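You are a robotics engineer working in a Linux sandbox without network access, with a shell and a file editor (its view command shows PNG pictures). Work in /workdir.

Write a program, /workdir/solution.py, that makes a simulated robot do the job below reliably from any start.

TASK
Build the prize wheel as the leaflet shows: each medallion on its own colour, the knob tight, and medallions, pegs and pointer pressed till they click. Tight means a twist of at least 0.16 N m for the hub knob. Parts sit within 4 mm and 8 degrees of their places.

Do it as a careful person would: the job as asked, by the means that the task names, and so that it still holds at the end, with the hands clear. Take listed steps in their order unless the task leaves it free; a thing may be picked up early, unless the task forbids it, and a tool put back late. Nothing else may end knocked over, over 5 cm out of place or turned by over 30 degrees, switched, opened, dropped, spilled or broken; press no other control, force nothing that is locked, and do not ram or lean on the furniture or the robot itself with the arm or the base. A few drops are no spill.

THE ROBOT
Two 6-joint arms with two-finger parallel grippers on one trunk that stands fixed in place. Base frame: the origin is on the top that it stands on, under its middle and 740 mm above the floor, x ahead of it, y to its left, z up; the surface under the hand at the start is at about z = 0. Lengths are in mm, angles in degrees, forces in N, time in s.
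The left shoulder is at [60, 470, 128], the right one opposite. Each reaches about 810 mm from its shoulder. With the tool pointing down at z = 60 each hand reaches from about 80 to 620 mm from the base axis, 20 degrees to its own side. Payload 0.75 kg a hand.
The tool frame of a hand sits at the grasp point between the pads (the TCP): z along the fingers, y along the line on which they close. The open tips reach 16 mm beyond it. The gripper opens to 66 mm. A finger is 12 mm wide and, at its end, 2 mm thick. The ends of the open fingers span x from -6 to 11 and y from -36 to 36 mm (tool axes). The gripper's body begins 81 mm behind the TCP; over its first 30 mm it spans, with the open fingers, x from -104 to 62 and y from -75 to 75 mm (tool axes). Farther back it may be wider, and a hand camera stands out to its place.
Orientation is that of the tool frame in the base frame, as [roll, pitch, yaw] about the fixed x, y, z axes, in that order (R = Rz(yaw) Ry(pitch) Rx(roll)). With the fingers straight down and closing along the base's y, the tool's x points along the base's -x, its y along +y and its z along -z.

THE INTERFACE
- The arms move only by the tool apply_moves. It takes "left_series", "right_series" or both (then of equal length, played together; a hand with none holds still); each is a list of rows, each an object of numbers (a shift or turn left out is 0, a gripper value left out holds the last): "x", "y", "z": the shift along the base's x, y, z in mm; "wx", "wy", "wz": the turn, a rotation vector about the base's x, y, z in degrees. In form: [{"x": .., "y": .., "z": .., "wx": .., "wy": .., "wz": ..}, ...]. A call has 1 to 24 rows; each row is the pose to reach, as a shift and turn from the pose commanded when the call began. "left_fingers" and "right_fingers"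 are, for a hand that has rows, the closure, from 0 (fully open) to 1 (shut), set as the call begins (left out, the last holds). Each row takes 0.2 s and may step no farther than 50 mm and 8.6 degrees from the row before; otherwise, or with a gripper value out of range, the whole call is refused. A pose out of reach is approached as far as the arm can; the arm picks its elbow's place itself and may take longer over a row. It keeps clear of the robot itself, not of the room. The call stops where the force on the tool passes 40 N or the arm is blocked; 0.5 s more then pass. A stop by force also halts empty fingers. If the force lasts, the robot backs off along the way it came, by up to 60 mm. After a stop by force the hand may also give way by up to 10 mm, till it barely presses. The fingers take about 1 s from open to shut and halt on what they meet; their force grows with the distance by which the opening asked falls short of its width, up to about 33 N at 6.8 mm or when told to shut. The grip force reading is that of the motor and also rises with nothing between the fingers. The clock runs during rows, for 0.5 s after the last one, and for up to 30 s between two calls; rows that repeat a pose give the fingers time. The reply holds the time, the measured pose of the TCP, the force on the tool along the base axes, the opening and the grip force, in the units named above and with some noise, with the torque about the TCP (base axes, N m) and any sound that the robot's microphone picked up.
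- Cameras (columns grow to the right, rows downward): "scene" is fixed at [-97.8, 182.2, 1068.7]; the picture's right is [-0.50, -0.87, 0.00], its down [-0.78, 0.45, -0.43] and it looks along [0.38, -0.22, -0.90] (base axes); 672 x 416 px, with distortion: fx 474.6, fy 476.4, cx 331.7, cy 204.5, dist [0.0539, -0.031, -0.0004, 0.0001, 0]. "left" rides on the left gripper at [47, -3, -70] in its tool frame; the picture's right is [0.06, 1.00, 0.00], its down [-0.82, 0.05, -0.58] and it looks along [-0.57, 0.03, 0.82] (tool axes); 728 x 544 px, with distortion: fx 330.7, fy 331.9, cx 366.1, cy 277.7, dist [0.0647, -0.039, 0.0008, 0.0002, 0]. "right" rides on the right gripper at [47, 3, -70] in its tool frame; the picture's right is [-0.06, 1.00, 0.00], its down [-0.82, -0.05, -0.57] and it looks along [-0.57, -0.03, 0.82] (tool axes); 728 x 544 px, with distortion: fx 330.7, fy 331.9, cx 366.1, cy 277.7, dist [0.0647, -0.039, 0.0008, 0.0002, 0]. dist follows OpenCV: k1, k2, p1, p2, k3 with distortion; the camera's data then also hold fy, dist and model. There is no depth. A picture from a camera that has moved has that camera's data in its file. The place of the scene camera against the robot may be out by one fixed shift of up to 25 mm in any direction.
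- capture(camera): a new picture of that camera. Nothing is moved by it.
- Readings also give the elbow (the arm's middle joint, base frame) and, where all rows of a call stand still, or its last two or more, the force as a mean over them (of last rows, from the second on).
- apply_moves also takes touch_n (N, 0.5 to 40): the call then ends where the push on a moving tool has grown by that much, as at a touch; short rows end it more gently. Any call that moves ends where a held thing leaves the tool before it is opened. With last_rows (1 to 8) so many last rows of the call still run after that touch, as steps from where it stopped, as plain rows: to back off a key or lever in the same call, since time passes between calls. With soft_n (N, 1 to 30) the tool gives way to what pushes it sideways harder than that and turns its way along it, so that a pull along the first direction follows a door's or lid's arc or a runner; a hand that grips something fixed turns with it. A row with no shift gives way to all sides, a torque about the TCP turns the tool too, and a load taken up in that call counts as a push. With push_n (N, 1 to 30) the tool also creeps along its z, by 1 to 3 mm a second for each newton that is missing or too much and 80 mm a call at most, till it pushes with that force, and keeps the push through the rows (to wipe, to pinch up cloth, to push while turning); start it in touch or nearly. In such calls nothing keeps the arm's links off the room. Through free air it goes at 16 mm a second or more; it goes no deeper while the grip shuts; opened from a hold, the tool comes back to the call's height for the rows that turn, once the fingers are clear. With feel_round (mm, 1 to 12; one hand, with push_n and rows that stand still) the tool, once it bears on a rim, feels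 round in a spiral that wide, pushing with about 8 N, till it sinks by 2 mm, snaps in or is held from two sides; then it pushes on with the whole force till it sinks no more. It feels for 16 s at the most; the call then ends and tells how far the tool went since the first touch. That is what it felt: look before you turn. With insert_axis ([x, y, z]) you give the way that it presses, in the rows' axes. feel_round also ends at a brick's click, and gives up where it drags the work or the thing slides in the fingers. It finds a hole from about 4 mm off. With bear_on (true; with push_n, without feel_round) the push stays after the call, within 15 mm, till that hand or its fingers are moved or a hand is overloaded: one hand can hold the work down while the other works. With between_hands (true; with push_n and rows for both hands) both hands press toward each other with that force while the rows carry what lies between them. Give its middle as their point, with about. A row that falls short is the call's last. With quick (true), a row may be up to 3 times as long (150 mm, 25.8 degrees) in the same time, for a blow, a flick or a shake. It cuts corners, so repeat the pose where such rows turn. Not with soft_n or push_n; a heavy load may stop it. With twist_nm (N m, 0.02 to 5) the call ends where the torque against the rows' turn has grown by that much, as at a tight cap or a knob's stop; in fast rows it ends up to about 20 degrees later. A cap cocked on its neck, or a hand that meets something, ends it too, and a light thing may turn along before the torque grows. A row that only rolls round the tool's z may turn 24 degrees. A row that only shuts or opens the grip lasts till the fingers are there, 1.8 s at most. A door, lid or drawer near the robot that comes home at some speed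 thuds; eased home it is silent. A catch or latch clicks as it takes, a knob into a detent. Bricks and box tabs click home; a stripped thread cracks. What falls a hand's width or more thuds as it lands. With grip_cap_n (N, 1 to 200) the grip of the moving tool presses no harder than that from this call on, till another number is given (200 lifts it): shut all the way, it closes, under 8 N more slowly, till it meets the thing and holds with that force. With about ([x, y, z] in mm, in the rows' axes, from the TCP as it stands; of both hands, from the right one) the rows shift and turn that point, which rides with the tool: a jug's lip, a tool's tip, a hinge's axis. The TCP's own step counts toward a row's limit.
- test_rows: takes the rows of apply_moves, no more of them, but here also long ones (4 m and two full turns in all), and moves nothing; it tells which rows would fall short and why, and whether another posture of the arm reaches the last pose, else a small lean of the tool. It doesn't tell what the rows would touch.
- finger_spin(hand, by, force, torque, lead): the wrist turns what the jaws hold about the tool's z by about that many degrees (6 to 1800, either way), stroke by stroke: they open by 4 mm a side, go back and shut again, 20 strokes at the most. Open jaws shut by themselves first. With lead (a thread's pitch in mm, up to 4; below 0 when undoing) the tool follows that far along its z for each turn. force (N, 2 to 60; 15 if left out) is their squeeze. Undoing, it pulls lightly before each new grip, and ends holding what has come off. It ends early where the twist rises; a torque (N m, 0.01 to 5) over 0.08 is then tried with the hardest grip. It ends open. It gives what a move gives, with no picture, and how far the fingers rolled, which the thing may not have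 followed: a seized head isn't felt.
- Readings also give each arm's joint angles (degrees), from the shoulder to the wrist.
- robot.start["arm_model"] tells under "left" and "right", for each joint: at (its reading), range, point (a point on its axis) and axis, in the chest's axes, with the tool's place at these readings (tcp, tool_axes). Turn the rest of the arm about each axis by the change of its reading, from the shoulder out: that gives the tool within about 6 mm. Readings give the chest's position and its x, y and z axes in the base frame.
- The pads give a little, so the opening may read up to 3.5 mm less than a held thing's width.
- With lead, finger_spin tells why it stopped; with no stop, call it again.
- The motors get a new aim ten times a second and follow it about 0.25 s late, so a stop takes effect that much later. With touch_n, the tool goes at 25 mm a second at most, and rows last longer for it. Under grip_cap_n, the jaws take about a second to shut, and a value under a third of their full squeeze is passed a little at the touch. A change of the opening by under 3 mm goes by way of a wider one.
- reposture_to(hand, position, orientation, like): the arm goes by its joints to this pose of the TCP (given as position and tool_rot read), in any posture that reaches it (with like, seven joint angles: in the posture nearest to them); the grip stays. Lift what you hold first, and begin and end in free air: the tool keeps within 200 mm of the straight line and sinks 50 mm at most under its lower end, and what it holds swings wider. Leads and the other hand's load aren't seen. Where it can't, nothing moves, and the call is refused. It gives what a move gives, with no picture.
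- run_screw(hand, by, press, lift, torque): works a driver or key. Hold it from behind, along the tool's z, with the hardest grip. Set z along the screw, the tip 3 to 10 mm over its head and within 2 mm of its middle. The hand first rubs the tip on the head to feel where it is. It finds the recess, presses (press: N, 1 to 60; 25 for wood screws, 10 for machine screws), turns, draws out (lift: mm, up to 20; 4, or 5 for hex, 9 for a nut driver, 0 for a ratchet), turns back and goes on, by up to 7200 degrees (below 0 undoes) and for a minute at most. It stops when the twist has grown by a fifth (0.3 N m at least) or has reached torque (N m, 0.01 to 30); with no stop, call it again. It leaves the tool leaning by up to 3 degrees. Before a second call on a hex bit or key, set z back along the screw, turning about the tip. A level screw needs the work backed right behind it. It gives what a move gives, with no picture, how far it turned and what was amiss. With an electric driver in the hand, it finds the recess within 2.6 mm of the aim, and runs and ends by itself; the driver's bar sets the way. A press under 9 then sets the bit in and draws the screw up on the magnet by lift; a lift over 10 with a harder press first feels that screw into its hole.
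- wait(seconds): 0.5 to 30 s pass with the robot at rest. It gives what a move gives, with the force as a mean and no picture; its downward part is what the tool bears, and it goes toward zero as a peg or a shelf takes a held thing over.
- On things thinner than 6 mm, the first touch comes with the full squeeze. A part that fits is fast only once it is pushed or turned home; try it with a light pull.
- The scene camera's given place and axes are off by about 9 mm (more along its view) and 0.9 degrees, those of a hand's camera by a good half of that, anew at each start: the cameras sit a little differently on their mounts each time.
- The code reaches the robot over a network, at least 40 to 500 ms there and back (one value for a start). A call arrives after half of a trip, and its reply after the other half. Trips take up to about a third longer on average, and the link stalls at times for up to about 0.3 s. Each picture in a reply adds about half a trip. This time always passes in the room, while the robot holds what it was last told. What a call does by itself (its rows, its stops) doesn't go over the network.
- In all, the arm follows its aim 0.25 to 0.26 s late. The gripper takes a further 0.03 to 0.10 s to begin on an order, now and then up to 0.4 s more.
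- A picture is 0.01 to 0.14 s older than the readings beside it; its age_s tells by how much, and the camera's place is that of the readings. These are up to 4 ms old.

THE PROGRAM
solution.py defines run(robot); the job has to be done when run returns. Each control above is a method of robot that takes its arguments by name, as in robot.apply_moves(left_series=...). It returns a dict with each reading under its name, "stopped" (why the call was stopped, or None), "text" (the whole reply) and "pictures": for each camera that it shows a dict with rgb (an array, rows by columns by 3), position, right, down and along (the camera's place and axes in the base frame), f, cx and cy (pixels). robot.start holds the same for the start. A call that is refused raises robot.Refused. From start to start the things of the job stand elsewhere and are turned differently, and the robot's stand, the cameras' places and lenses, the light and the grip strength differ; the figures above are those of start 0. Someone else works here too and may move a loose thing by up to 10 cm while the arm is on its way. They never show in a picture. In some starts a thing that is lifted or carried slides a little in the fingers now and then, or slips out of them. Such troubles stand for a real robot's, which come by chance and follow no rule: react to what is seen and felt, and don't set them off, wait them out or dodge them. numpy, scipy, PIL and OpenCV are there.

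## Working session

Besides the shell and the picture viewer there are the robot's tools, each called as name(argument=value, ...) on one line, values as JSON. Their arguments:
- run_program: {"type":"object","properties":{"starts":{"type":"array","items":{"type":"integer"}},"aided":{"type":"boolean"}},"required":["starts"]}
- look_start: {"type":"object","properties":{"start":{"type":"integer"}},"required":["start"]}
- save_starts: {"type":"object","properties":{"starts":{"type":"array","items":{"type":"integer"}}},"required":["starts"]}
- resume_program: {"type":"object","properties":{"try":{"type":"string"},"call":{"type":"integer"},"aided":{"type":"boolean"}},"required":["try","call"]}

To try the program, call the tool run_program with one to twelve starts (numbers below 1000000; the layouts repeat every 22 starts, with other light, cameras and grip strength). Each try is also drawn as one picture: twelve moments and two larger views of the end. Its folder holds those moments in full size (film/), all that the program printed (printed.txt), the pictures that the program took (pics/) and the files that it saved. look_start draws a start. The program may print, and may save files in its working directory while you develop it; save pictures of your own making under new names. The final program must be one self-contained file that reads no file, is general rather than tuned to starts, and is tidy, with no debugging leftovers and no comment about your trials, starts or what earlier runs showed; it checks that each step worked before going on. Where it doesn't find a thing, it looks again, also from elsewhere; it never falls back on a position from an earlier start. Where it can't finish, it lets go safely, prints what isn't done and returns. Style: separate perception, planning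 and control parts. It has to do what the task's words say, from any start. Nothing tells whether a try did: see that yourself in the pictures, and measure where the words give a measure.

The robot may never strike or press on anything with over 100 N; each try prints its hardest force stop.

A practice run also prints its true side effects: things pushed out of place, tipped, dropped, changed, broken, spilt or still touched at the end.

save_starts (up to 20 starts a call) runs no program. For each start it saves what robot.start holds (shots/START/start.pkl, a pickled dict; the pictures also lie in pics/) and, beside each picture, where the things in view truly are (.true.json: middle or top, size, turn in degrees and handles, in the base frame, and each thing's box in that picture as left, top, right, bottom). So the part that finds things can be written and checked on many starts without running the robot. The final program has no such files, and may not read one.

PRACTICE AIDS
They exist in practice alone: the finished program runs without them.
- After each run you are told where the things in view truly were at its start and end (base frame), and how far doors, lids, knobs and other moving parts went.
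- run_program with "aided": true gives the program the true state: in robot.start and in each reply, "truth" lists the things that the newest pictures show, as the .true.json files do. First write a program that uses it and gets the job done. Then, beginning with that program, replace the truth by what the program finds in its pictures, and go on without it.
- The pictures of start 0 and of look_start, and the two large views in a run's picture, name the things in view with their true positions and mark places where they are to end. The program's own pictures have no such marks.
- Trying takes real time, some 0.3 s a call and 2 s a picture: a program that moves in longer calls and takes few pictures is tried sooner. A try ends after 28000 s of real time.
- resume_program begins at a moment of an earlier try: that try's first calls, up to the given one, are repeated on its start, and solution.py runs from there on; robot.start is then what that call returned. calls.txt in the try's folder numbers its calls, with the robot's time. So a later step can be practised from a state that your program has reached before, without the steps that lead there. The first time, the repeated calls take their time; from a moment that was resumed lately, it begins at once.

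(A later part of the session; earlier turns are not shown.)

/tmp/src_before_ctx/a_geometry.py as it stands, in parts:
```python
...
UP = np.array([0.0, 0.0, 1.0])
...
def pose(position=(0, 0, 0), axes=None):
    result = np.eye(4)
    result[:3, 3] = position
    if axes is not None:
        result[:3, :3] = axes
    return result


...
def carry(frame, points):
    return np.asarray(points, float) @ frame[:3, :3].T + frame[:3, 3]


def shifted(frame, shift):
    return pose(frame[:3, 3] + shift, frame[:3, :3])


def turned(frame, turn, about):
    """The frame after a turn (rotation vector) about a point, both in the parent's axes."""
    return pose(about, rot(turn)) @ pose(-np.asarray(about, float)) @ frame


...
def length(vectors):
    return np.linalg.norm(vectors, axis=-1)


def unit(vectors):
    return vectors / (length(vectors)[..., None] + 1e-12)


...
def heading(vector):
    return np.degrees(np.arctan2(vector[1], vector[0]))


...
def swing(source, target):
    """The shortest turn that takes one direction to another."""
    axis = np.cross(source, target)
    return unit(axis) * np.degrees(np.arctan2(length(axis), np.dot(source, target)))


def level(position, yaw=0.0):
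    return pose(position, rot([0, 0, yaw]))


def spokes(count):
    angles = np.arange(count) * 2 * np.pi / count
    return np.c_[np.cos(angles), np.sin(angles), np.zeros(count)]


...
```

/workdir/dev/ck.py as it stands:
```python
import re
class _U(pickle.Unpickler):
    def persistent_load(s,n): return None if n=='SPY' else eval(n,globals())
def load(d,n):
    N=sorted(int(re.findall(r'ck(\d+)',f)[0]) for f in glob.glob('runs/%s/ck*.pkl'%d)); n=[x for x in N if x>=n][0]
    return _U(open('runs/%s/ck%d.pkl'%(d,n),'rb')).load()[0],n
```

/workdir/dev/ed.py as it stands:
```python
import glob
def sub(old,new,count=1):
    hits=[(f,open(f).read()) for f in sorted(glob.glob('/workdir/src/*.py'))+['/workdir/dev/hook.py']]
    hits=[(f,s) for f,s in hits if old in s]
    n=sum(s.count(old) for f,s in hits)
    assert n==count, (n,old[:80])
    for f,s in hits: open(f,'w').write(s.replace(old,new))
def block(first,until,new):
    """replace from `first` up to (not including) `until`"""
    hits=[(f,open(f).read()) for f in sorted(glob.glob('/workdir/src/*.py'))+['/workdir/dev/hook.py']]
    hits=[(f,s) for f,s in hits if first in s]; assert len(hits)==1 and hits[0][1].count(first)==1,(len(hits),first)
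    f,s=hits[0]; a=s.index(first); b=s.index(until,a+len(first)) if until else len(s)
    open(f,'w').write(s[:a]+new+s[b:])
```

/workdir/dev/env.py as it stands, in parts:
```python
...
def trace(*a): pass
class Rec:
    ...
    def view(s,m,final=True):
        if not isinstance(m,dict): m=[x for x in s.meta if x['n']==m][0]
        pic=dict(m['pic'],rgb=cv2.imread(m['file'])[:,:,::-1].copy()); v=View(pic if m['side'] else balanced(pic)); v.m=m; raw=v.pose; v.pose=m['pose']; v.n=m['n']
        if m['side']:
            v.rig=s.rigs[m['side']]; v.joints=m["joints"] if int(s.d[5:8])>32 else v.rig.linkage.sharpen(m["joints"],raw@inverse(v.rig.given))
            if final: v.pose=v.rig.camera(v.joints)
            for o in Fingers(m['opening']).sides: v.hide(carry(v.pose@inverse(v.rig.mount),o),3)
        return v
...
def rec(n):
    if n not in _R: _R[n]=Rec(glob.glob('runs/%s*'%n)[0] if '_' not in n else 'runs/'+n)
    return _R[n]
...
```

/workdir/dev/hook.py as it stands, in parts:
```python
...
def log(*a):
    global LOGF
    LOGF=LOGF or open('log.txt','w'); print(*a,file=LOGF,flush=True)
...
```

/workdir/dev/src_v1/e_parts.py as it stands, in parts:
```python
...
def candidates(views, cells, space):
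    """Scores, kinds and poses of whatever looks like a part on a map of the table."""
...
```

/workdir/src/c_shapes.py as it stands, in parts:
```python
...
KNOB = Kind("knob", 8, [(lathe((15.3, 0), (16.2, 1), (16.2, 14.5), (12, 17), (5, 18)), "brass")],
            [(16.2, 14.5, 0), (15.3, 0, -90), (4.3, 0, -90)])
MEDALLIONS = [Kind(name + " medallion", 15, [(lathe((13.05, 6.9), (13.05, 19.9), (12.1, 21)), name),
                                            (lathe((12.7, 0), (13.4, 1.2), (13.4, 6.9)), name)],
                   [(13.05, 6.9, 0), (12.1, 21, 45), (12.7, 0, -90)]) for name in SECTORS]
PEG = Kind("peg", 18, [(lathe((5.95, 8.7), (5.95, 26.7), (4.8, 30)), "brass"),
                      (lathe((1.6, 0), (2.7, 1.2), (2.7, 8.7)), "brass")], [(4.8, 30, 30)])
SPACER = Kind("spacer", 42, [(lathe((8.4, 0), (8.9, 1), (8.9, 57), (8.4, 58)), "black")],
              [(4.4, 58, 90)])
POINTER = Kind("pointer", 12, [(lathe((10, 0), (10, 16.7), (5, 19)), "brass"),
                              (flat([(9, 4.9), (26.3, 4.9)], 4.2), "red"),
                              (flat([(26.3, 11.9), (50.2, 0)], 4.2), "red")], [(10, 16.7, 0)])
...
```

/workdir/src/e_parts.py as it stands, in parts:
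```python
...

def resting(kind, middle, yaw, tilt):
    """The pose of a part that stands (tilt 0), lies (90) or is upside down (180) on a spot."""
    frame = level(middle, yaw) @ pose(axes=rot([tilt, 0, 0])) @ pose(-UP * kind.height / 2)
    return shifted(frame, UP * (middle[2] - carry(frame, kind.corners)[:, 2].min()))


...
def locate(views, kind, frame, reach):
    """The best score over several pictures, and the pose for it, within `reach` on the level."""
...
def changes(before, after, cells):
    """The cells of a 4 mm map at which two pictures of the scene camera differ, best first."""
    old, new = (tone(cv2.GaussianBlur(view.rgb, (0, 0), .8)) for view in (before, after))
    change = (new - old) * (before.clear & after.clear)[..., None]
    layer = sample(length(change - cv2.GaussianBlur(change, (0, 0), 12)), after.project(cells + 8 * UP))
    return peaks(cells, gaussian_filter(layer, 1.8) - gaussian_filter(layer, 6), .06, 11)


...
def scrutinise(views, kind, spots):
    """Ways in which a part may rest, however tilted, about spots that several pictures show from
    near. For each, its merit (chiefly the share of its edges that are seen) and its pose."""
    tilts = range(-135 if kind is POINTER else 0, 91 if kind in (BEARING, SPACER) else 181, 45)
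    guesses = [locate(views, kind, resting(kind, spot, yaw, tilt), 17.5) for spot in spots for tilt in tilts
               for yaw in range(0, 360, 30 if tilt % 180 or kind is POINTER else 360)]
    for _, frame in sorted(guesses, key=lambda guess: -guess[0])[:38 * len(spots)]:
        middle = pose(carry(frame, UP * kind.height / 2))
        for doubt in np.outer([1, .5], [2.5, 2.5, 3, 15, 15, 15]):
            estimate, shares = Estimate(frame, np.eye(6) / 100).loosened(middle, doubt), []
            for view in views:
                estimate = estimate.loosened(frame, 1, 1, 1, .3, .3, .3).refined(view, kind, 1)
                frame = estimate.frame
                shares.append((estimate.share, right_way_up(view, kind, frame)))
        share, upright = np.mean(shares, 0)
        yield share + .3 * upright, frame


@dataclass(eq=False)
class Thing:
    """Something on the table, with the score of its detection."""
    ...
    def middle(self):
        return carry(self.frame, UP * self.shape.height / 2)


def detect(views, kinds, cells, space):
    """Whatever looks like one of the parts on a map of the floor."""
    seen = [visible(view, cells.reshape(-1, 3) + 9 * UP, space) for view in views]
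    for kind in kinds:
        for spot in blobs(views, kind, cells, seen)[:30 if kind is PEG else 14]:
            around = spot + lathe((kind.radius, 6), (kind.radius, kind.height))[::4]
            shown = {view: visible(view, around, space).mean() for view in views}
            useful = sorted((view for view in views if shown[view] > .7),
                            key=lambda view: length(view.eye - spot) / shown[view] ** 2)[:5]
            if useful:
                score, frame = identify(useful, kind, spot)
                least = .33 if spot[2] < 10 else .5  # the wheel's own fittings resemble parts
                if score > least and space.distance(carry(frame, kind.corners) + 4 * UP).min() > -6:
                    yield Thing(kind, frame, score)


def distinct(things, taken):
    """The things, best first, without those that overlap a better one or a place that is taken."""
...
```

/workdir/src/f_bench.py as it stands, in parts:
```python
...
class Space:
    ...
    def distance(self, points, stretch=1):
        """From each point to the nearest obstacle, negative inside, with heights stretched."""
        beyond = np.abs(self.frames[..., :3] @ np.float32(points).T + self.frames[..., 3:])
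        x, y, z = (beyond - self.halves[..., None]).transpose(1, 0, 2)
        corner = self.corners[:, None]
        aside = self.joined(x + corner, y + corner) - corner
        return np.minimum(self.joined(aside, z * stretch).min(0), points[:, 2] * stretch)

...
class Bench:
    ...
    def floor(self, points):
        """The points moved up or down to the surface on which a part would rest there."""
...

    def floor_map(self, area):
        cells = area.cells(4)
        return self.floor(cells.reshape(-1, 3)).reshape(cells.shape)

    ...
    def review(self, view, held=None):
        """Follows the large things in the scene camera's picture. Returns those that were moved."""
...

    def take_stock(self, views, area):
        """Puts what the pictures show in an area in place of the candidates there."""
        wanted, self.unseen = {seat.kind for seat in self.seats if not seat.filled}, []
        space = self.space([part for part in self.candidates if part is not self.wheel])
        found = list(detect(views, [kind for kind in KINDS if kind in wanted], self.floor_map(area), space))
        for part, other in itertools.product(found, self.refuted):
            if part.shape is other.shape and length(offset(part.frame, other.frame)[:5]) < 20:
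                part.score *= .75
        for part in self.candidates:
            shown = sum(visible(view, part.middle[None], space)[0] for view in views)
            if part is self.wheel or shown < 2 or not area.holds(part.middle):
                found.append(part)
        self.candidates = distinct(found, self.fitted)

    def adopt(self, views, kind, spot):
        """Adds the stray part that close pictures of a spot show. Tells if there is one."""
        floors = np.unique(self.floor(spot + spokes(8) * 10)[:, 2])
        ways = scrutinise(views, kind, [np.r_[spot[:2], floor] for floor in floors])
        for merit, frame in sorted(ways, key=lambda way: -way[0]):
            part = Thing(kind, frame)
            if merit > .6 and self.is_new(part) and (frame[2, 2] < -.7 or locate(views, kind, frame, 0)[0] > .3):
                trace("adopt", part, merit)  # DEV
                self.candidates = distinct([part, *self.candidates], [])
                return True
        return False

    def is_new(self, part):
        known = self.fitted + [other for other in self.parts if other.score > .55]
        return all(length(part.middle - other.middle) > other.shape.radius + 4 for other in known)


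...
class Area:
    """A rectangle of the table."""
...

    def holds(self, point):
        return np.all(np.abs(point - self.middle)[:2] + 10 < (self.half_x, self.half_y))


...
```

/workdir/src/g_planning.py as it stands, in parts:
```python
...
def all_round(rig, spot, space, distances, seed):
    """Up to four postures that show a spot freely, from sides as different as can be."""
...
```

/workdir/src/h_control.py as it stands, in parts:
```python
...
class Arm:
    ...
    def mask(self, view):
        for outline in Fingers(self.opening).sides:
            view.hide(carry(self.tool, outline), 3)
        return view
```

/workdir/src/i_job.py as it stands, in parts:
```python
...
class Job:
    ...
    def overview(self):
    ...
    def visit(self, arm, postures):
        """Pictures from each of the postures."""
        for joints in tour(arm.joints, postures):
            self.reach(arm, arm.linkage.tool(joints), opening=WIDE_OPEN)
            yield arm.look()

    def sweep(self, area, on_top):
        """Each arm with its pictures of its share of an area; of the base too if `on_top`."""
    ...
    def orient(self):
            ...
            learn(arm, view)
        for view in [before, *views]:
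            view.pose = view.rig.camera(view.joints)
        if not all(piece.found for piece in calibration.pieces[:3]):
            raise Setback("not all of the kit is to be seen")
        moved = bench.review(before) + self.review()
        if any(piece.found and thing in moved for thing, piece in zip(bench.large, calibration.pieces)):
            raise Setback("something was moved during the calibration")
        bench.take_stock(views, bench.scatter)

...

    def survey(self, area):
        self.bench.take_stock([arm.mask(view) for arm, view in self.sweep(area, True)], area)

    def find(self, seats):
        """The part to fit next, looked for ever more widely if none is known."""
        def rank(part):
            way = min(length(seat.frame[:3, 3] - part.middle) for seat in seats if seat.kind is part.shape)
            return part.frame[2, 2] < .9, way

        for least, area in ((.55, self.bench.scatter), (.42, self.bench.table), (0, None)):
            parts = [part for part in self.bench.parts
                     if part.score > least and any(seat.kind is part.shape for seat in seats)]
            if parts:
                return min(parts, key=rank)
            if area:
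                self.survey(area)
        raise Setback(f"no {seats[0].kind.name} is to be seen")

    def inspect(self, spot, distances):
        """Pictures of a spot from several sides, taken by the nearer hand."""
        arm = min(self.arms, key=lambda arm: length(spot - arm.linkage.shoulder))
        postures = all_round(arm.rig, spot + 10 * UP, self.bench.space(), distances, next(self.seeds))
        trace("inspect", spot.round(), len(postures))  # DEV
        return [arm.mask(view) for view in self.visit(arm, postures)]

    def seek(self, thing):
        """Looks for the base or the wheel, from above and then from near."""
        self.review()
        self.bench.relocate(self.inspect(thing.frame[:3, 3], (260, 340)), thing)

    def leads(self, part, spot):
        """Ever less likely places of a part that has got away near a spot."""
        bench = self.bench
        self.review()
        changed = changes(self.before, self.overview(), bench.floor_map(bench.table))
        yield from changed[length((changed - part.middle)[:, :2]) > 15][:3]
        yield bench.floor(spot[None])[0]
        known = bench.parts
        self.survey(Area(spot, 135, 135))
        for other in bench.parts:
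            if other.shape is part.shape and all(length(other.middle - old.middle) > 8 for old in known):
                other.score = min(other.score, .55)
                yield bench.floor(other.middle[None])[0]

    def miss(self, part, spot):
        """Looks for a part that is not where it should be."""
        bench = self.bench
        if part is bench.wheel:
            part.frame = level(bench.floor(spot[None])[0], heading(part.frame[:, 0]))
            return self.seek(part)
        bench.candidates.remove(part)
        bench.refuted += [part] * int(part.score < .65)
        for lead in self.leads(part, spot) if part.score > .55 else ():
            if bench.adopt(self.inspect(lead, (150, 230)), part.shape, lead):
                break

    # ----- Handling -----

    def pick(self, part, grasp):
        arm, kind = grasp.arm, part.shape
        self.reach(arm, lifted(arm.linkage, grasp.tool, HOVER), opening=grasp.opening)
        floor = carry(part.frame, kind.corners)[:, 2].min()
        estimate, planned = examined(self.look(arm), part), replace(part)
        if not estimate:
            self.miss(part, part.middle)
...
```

```bash
cd /workdir; python3 - <<'EOF'
import glob,numpy as np
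for f in sorted(glob.glob('runs/0[45]*/log.txt')+glob.glob('runs/03[6-9]*/log.txt')):
    L=open(f).read().split('\n'); S=[]
    for i,l in enumerate(L):
        if 'settle [' in l:
            if 'settle [' not in L[i-2]: S.append((L[i-1].split()[0],[]))
            S[-1][1].append(np.array(l.split('[')[1][:-1].split(),float))
    for n,s in S:
        if len(s)>1 and np.abs(np.array(s)[1:,2]).max()>3: print(f[5:-8],n,[float(x[2]) for x in s])
EOF
cat > /tmp/e.py <<'EOF'
exec(open('dev/ed.py').read())
block('''    guesses = [locate(views, kind, resting(kind, spot, yaw, tilt), 17.5)''','''    for _, frame in sorted(guesses''','''    centred = pose([-.4 * kind.corners[:, 0].max() * (kind is POINTER), 0, 0])
    guesses = [locate(views, kind, resting(kind, spot, yaw, tilt) @ centred, 20)
               for spot in spots for tilt in tilts
               for yaw in range(0, 360, 30 if tilt % 180 or kind is POINTER else 360)]
''')
sub('''@dataclass(eq=False)
class Thing:''','''def settled(kind, frame, floor):
    """A measured pose, made level and set on the floor if it is nearly so."""
    axis = frame[:3, 2]
    square = unit(axis * (UP if abs(axis[2]) > .7 else 1 - UP))
    if axis @ square > .99:
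        frame = turned(frame, swing(axis, square), carry(frame, UP * kind.height / 2))
    air = carry(frame, kind.corners)[:, 2].min() - floor
    return shifted(frame, -UP * air) if abs(air) < 5 else frame


@dataclass(eq=False)
class Thing:''')
sub('''                    yield Thing(kind, frame, score)''','''                    toppled = frame[2, 2] < .9 and kind is not PEG  # which only a close look makes sure
                    yield Thing(kind, frame, score * (SURE if toppled else 1))''')
sub('''def resting(kind, middle, yaw, tilt):''','''SURE = .7  # the score above which a part needs no second look


def resting(kind, middle, yaw, tilt):''')
block('''    def adopt(self, views, kind, spot):''','''    def is_new''','''    def adopt(self, views, kind, spot):
        """Adds a part that close pictures of a spot show for sure. Tells if there is one."""
        spots = [np.r_[spot[:2], floor] for floor in np.unique(self.floor(spot + spokes(8) * 10)[:, 2])]
        for merit, frame in sorted(scrutinise(views, kind, spots) if views else (), key=lambda way: -way[0]):
            part = Thing(kind, frame)
            if merit > .6 and self.is_new(part) and (frame[2, 2] < -.7 or locate(views, kind, frame, 0)[0] > .3):
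                part.frame = settled(kind, frame, self.floor(part.middle[None])[0, 2])
                trace("adopt", part, merit)  # DEV
                self.candidates = distinct([part, *self.candidates], [])
                return True
        return False

''')
sub('''[:2] + 10 < (self.half_x, self.half_y))''','''[:2] + 50 < (self.half_x, self.half_y))''')
sub('''    def holds(self, point):
''','''    def holds(self, point):
        """Tells if a point lies well inside."""
''')
sub('''        bench.take_stock(views, bench.scatter)''','''        self.take_stock(views, bench.scatter)''')
block('''    def survey(self, area):''','''    def find(''','''    def take_stock(self, views, area):
        """Notes the parts that pictures of an area show, and looks again at the doubtful ones."""
        bench, known = self.bench, self.bench.candidates
        bench.take_stock(views, area)
        for part in bench.parts:
            if part.score < SURE and part not in known and part in bench.parts:
                spot = bench.floor(part.middle[None])[0]
                views = self.inspect(spot)
                bench.candidates.remove(part)
                if not bench.adopt(views, part.shape, spot):
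                    bench.candidates.append(part)
                    bench.take_stock(views, Area(spot, 80, 80))

    def survey(self, area):
        self.take_stock([arm.mask(view) for arm, view in self.sweep(area, True)], area)

''')
block('''    def inspect(self, spot, distances):''','''    def seek(''','''    def inspect(self, spot, distance=150):
        """Pictures of a spot from several sides, by the nearer hand and from as near as may be."""
        space, arms = self.bench.space(), sorted(self.arms, key=lambda arm: length(spot - arm.linkage.shoulder))
        for way, arm in itertools.product((distance, distance + 80), arms):
            postures = all_round(arm.rig, spot + 10 * UP, space, (way, way + 80), next(self.seeds))
            trace("inspect", spot.round(), len(postures))  # DEV
            if len(postures) > 2:
                return [arm.mask(view) for view in self.visit(arm, postures)]
        return []

''')
sub('self.inspect(thing.frame[:3, 3], (260, 340))','self.inspect(thing.frame[:3, 3], 260)')
block('''    def leads(self, part, spot):''','''    # ----- Handling''','''    def miss(self, part, spot):
        """Looks for a part that has got away near a spot: first where the table looks changed."""
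        bench, spot = self.bench, self.bench.floor(spot[None])[0]
        if part is bench.wheel:
            part.frame = level(spot, heading(part.frame[:, 0]))
            return self.seek(part)
        bench.candidates.remove(part)
        bench.refuted += [part] * int(part.score < SURE)
        if part.score > .55:
            self.review()
            changed = changes(self.before, self.overview(), bench.floor_map(bench.table))
            leads = [lead for lead in changed if 15 < length((lead - part.middle)[:2]) and bench.is_open(lead)]
            if not any(bench.adopt(self.inspect(lead), part.shape, lead) for lead in leads[:3] + [spot]):
                self.survey(Area(spot, 150, 150))

''')
sub('''    def floor_map(self, area):''','''    def is_open(self, spot):
        """Tells if a spot lies in the open, not under the leaflet or the robot."""
        return self.space().distance(spot[None] + 100 * UP)[0] > 0

    def floor_map(self, area):''')
EOF
python3 /tmp/e.py
cat > dev/an56.py <<'EOF'
exec(open('dev/env.py').read())
exec(open('dev/ck.py').read())
def best(V,k,spot):
    res=sorted(scrutinise(V,k,[np.array(spot,float)]),key=lambda r:-r[0]); r=res[0]
    return '%s %.2f L%.2f t%.0f'%(k.name[:5],r[0],locate(V,k,r[1],0)[0],np.degrees(np.arccos(r[1][2,2])))
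if sys.argv[1]=='0':
    R=rec('052_start3'); print(best([R.view(n) for n in (431,434,437,440)],POINTER,(348,-438,0)))
for d in sys.argv[2:]:
    d='047_start'+d; R=rec(d)
    for name,t,n0,n1,ns,fl in pickle.load(open('runs/%s/cases.pkl'%d,'rb')):
        c=np.array(t['centre'],float); V=[R.view(n) for n in ns]
        K={'knob':[PEG,MEDALLIONS[1],MEDALLIONS[5],POINTER],'yell':[KNOB,PEG],'peg':[KNOB,SPACER],'spac':[PEG,MEDALLIONS[5]],'red ':[MEDALLIONS[2],POINTER],'blac':[KNOB,SPACER]}.get(name[:4])
        if K and V: print(name[:5],t['tilt'],'->',' | '.join(best(V,k,[*c[:2],fl]) for k in K),flush=True)
EOF
timeout 500 python3 dev/an56.py 0 2 > /tmp/a0 2>&1 & timeout 500 python3 dev/an56.py 1 37  > /tmp/a1 2>&1; wait; cat /tmp/a0 /tmp/a1
```

```text
041_start22 #143 [5.7, 0.8, 1.6, -3.1, -1.1, -0.1, 0.6]
041_start22 #374 [2.0, 4.1, -0.7, -3.2]
041_start22 #536 [-0.9, 0.8, 3.1, 0.9, -2.3, 1.2]
041_start22 #543 [-1.0, -2.5, -2.1, 0.8, -1.3, 5.1, -0.4]
041_start22 #658 [1.8, -6.7, 0.6]
041_start22 #684 [6.7, 2.9, -8.8, 3.2, -1.5, 4.6, -2.5, -8.1]
041_start22 #698 [0.4, 1.2, 2.1, 2.9, -6.2, 1.5, -1.2]
041_start22 #795 [1.4, -1.9, 4.7, 2.2, -3.6, 3.3]
041_start23 #143 [-1.2, 5.0, 1.4, 1.0, 0.3]
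041_start23 #525 [-3.2, 3.9, 1.1]
041_start23 #612 [-0.6, -2.0, 1.9, 1.2, -3.7]
041_start23 #642 [2.1, -4.3, 1.9]
041_start23 #657 [2.3, 0.4, -4.2, -0.0, 2.7, -4.6, -2.4, 3.0]
041_start27 #146 [0.6, -3.2, -1.6, -1.0]
041_start27 #385 [-1.3, 6.3, -2.0, 3.2, -4.2, 2.5]
041_start27 #597 [-1.7, 6.6, 3.2, 2.7, 3.4, 2.7, 0.7]
041_start27 #605 [-0.7, 3.7, -0.8, -3.3, 3.5, -2.9]
041_start27 #612 [2.4, -4.6, -0.7]
041_start27 #638 [2.7, 0.2, 3.4, 0.6, -1.9, 2.9]
041_start27 #668 [4.8, -1.3, -3.1, 4.8, 2.1, 0.2]
041_start28 #145 [5.8, 3.3, -0.9, 0.4, 3.0, 1.2, 0.3, -4.0]
041_start28 #154 [1.1, 0.3, -0.7, -2.4, -3.6]
041_start28 #248 [0.5, -4.1, 1.5, 3.0, -2.1]
041_start28 #363 [0.8, 0.9, 3.3, 1.6, -1.2, 0.3, -0.3]
041_start28 #643 [-5.1, 4.6, 0.6, 1.9, -6.0, 0.4, 1.9]
041_start28 #685 [1.0, 0.6, 1.6, -0.2, -3.5, 1.1]
041_start28 #708 [2.6, -5.3, 0.0, 0.2, -0.4]
041_start28 #767 [1.3, 2.4, -1.0, -3.1, -5.7, -0.1, 0.6, 3.4]
041_start31 #301 [-0.6, 0.3, -3.4, 0.5, 0.9]
041_start31 #521 [2.1, 2.4, 1.9, -3.4, 1.0]
041_start31 #607 [5.7, 3.1, 0.9, -4.0, 1.8, 0.0, 0.3]
041_start31 #638 [-0.6, -2.2, 3.5, 0.2]
041_start38 #462 [0.1, -3.2, 3.0]
041_start38 #625 [0.9, -3.7, 5.4, -5.5, 4.7, 2.7, 1.6]
041_start40 #468 [1.7, -4.6, 5.2, 1.9]
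041_start40 #621 [3.0, -3.2, 3.1, -4.8, 0.3]
041_start40 #627 [3.2, -3.7, 2.7, 3.3, -2.3, 2.5, -6.7, 4.1]
041_start40 #666 [2.5, -7.3, -1.0, 0.4]
041_start43 #599 [-1.2, 3.5, 1.9]
041_start43 #700 [2.3, 2.6, -6.9, -0.2]
042_start26 #830 [2.5, -3.2, 3.5, -5.4, -1.7, 2.2]
042_start26 #837 [4.3, -3.9, 5.2, 1.3]
042_start29 #518 [-3.2, 2.8, 5.8, 0.8]
042_start45 #569 [0.7, -0.6, -3.4, 0.2, 0.2]
042_start49 #344 [0.6, 1.6, -3.2, -1.6]
042_start62 #391 [-3.0, -0.1, -3.1, 1.5]
042_start62 #635 [-5.2, 3.5, -1.8]
047_start37 #359 [7.1, 6.3, 5.7, 5.6]
047_start57 #404 [1.5, 3.3, 0.6]
047_start6 #137 [-1.4, 0.9, 4.5, 0.4, 1.2, -0.6, -0.1]
052_start19 #308 [-5.4, 4.1, 0.6, -3.4, -0.2, -1.8]
052_start19 #789 [-0.0, -3.2, 3.6, 0.6, -0.8]
052_start19 #871 [2.2, -4.8, 2.0, 0.1, 1.7]
052_start3 #357 [-0.8, -2.4, 3.3, 0.6]
052_start5 #848 [9.0, 8.5, 8.4, 8.3]
052_start5 #861 [8.4, 8.3, 8.2, 8.3]
052_start5 #875 [8.3, 8.2, 8.1, 8.3]
052_start544 #168 [6.7, 6.5, 6.0]
052_start544 #199 [5.3, 4.8, 4.8, 4.9, 4.6, 4.4, 4.4, 4.3]
052_start544 #234 [3.6, 3.2, 3.2, 3.1, 2.9, 2.7, 2.7, -4.2]
052_start544 #243 [-3.8, -4.0, -3.9, -3.9, -3.1, -2.1]
052_start559 #736 [1.0, -3.1, 0.9]
052_start559 #1004 [-0.7, 1.8, -2.2, -0.5, -3.4, 1.8, -0.4]
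052_start6 #170 [8.9, 8.7, 3.8, 2.9]
point 0.79 L0.91 t91
knob 90 -> peg 0.48 L0.50 t171 | yello 0.57 L0.28 t133 | black 0.62 L0.26 t130 | point 0.36 L0.23 t168
red m 90 -> green 0.87 L0.22 t91 | point 0.45 L0.28 t70
yello 0 -> knob 0.60 L0.46 t94 | peg 0.58 L0.44 t147
black 180 -> knob 0.45 L0.52 t117 | space 0.44 L0.19 t75
space 90 -> peg 0.51 L0.19 t91 | black 0.53 L0.20 t53
peg 90 -> knob 0.46 L0.16 t114 | space 0.32 L0.19 t88
peg 90 -> knob 0.58 L0.46 t175 | space 0.50 L0.23 t96
knob 0 -> peg 0.54 L0.62 t171 | yello 0.67 L0.46 t143 | black 0.72 L0.18 t140 | point 0.47 L0.31 t2
red m 0 -> green 0.79 L0.24 t2 | point 0.44 L0.36 t144
yello 90 -> knob 0.66 L0.43 t99 | peg 0.59 L0.37 t120
black 0 -> knob 0.41 L0.12 t100 | space 0.33 L0.19 t42
peg 90 -> knob 0.63 L0.42 t139 | space 0.46 L0.23 t105
peg 90 -> knob 0.42 L0.17 t129 | space 0.30 L0.27 t87
```

```bash
cd /workdir && ls && wc -l src/*.py && cat dev/final.sh dev/build.sh dev/x5.py && cat dev/hook.py
```

```text
dev
out
pics
runs
shots
solution.py
src
start0
    98 src/a_geometry.py
    96 src/b_kinematics.py
   258 src/c_shapes.py
   432 src/d_vision.py
   187 src/e_parts.py
   340 src/f_bench.py
   405 src/g_planning.py
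   193 src/h_control.py
   561 src/i_job.py
  2570 total
#!/bin/sh
cd /workdir; cat src/*.py | grep -v '# DEV' > solution.py; python3 -c "import solution"; grep -n 'trace\|DEV' solution.py; wc -l solution.py
#!/bin/sh
cd /workdir; cat src/*.py dev/hook.py "$@" > solution.py; python3 -c "import solution"
MAXSB=12

# ---------------- DEV ----------------
import pickle, time, os, traceback, resource
np.set_printoptions(suppress=True,precision=2,linewidth=220)
VIEWS=[]; FITS=[]; T0=time.time(); LOGF=None
def log(*a):
    global LOGF
    LOGF=LOGF or open('log.txt','w'); print(*a,file=LOGF,flush=True)
def r1(x): return str(np.round(np.asarray(x,float),1).tolist()).replace(',','')
STD=('clock','left_','right_','chest','left joints','right joints')
class Halt(BaseException): pass
class Spy:
    def __init__(s,robot): s.r=robot; s.start=robot.start; s.Refused=robot.Refused; s.n=0; s.truth=robot.start.get('truth'); s.t=0; s.all=list(s.truth or []); s.start0={k:v for k,v in robot.start.items() if k!='pictures'}; s.clock=0
    def __getattr__(s,k):
        def f(**a):
            if os.path.exists('/workdir/HALT'): raise Halt()
            t=time.time(); s.n+=1; r=getattr(s.r,k)(**a); s.t+=time.time()-t
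            if r.get('truth'): s.truth=r['truth']
            if k=='capture': s.pic=r['pictures'][a['camera']]; log(f'#{s.n} capture',a['camera']); return r
            side=a.get('hand') or ('left' if 'left_series' in a else 'right'); s.clock=r.get('clock',s.clock)
            o={x[-7:]:(np.round(y,2).tolist() if not isinstance(y,str) else y) for x,y in a.items() if 'series' not in x}
            ex=[l for l in r['text'].split('\n') if l and not l.startswith(STD+('stops so',))]; ex=[l[:170] for l in ex]
            if side+'_position' in r: log(f'#{s.n}',side[0],len(a.get(side+'_series',[])),o or '','t',r['clock'],r1(r[side+'_position']),'f',r1(r[side+'_wrist_force']),'tq',r[side+'_torque'][2],'op',r[side+'_opening'],ex or '')
            else: log(f'#{s.n}',k,r['text'])
            return r
        return f
def true_of(kind,frame):
    c=carry(frame,UP*kind.height/2+[20*(kind is POINTER),0,0]); L=[t for t in SPY.truth or [] if t['name'].endswith(kind.name)]
    if not L: return ''
    t=min(L,key=lambda t:length(t['centre']-c)); return 'ERR %s tilt %d/%d'%(r1(c-t['centre']),np.degrees(np.arccos(np.clip(frame[2,2],-1,1))),t['tilt'])
def keep(tag,kind,est): FITS.append((SPY.n,tag,kind.name,est.frame,est.share))
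def trace(tag,*a):
    if tag=='sight': sh,g,f,d=a; log('   sight',type(sh).__name__,'doubt %.1f m %.0f sh %.2f'%(d,f.matched,f.share),r1(gap(f.frame,g)))
    elif tag=='fingers': log('   fingers %.2f'%a[1].share)
    elif tag=='follow': arm,q=a; log('      miss',r1(gap(arm.tool,arm.linkage.tool(q))[:3]),'q',q.round(0))
    elif tag=='play': pass
    elif tag=='look':
        arm,v=a; v.n=SPY.n; VIEWS.append(dict(n=SPY.n,pic={k:x for k,x in SPY.pic.items() if k!='rgb'},side=arm and arm.side,joints=v.joints,opening=arm and arm.opening,pose=v.pose,mount=arm and arm.rig.mount,truth=SPY.truth))
    elif tag=='guide': k,v,g,p=a; keep(tag,k,g); log('   guide',k.name,'%.2f'%g.share,r1(gap(g.frame,p.frame)[:3]))
    elif tag=='examined': p,v,sc,e=a; keep(tag,p.shape,e); log('  EXAM %.2f %.2f'%(sc,e.share),r1(gap(e.frame,p.frame)),true_of(p.shape,e.frame))
    elif tag=='closer': p,e=a; keep(tag,p.shape,e); log('  CLOSER %.2f'%e.share,r1(gap(e.frame,p.frame)),true_of(p.shape,e.frame))
    elif tag=='confirm': p,e,g=a; keep(tag,p.shape,e); log('  CONFIRM %.2f'%e.share,r1(gap(e.frame,g.frame)),true_of(p.shape,e.frame))
    elif tag=='hold':
        h,v,s1,s2=a; k=h.part.shape; keep('seated',k,s1); keep('slipped',k,s2); I=inverse(h.arm.tool); FITS.append((SPY.n,'guess',k.name,h.arm.tool@h.guess,0))
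        log('  HOLD %.2f'%s1.share,r1(gap(I@s1.frame,h.guess)[:5]),'%.2f'%s2.share,r1(gap(I@s2.frame,h.guess)[:5]),true_of(k,s1.frame))
    elif tag=='line_up': h,t,w=a; log('  LINE way',r1(w),'target',r1(t.frame[:3,3]),'sh %.2f'%t.share)
    elif tag=='leg':
        p,l,t=a; log('LEG #%d'%SPY.n,p.shape.name,r1(p.middle),'up %.1f cost %.1f'%(p.frame[2,2],l.cost),l.take.key,'op',l.take.opening,l.give.opening,'seat' if l.stop.seat else 'stage %.1f'%l.stop.frame[2,2],r1(l.stop.frame[:3,3]),'turn %.0f'%t)
    elif tag=='checkpoint':
        checkpoint(a[0],a[1][0].kind.name)
        if a[1][0].kind is BEARING:
            for p in a[0].bench.candidates: log('  PART',p.shape.name,'%.2f'%p.score,r1(p.middle),'up %.1f'%p.frame[2,2],'' if p in a[0].bench.parts else 'spare')
        if UNTIL and UNTIL(a[0]): raise Halt()
    elif tag=='setback':
        log('SETBACK #%d'%SPY.n,a[0]); SB.append(SPY.n); print('   at',SPY.n)
        if len(SB)>=MAXSB: raise Halt()
    elif tag=='adopt': p,m=a; log('  ADOPT',p.shape.name,'%.2f'%m,r1(p.middle),r1(p.frame[:3,2]),true_of(p.shape,p.frame))
    elif tag=='sink': log('      sink left %.1f push %.1f'%a)
    elif tag=='settle': log('      settle',r1(a[0]))
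    else: log('  ',tag,*a)
RESUME=None; UNTIL=None; SB=[]; MAXSB=12
class _P(pickle.Pickler):
    def persistent_id(s,o):
        if isinstance(o,Spy): return 'SPY'
        return s.names.get(id(o))
class _U(pickle.Unpickler):
    def persistent_load(s,n): return eval(n,globals())
def checkpoint(job,name=''):
    G=globals(); me=Job.__module__
    with open(f'ck{SPY.n}.pkl','wb') as f:
        p=_P(f); p.names={id(v):k for k,v in G.items() if k not in('job','SPY') and ((isinstance(v,type) or callable(v)) and getattr(v,'__module__',0)==me or type(v).__module__==me)}
        for i,m in enumerate(MEDALLIONS): p.names[id(m)]=f'MEDALLIONS[{i}]'
        p.dump((job,SPY.all,SPY.start0))
    log('CHECKPOINT',SPY.n,name,'real %.0f cpu %.0f'%(time.time()-T0,time.process_time()))
def main(job):
    for task in (job.build, job.recover, lambda: job.persist(lambda setbacks: job.withdraw())):
        try: task()
        except (Setback, SPY.Refused) as setback: print("gave up:", setback)
    print(job.arrears())
def run(robot):
    global SPY,job
    SPY=Spy(robot); job=None
    try:
        if RESUME:
            job,SPY.all,SPY.start0=_U(open('/workdir/runs/%s/ck%d.pkl'%RESUME[:2],'rb')).load(); SPY.n=RESUME[-1]
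            Job.orient=lambda self: None
            if not hasattr(job.bench,'fixtures'): job.bench.fixtures=job.bench.robot
            if not hasattr(job,'tight'): job.tight=True
            for a in job.arms:
                if not hasattr(a,'clicks'): a.clicks=(a.side=='left')*sum(s.filled and s.clicks for s in job.bench.seats)
        else: job=Job(SPY)
        main(job); print('DONE')
    except Halt: print('HALTED')
    except Exception: log(traceback.format_exc()); print(traceback.format_exc()[-700:])
    finally:
        print('calls',SPY.n,'real %.0f robot %.0f cpu %.0f mem %d'%(time.time()-T0,SPY.t,time.process_time(),resource.getrusage(0).ru_maxrss/1000))
        checkpoint(job,'end')
        pickle.dump(dict(views=VIEWS,fits=FITS,start=SPY.start0,rigs={a.side:(a.rig.given,a.rig.values) for a in job.arms},marks={}),open('log.pkl','wb'))
```

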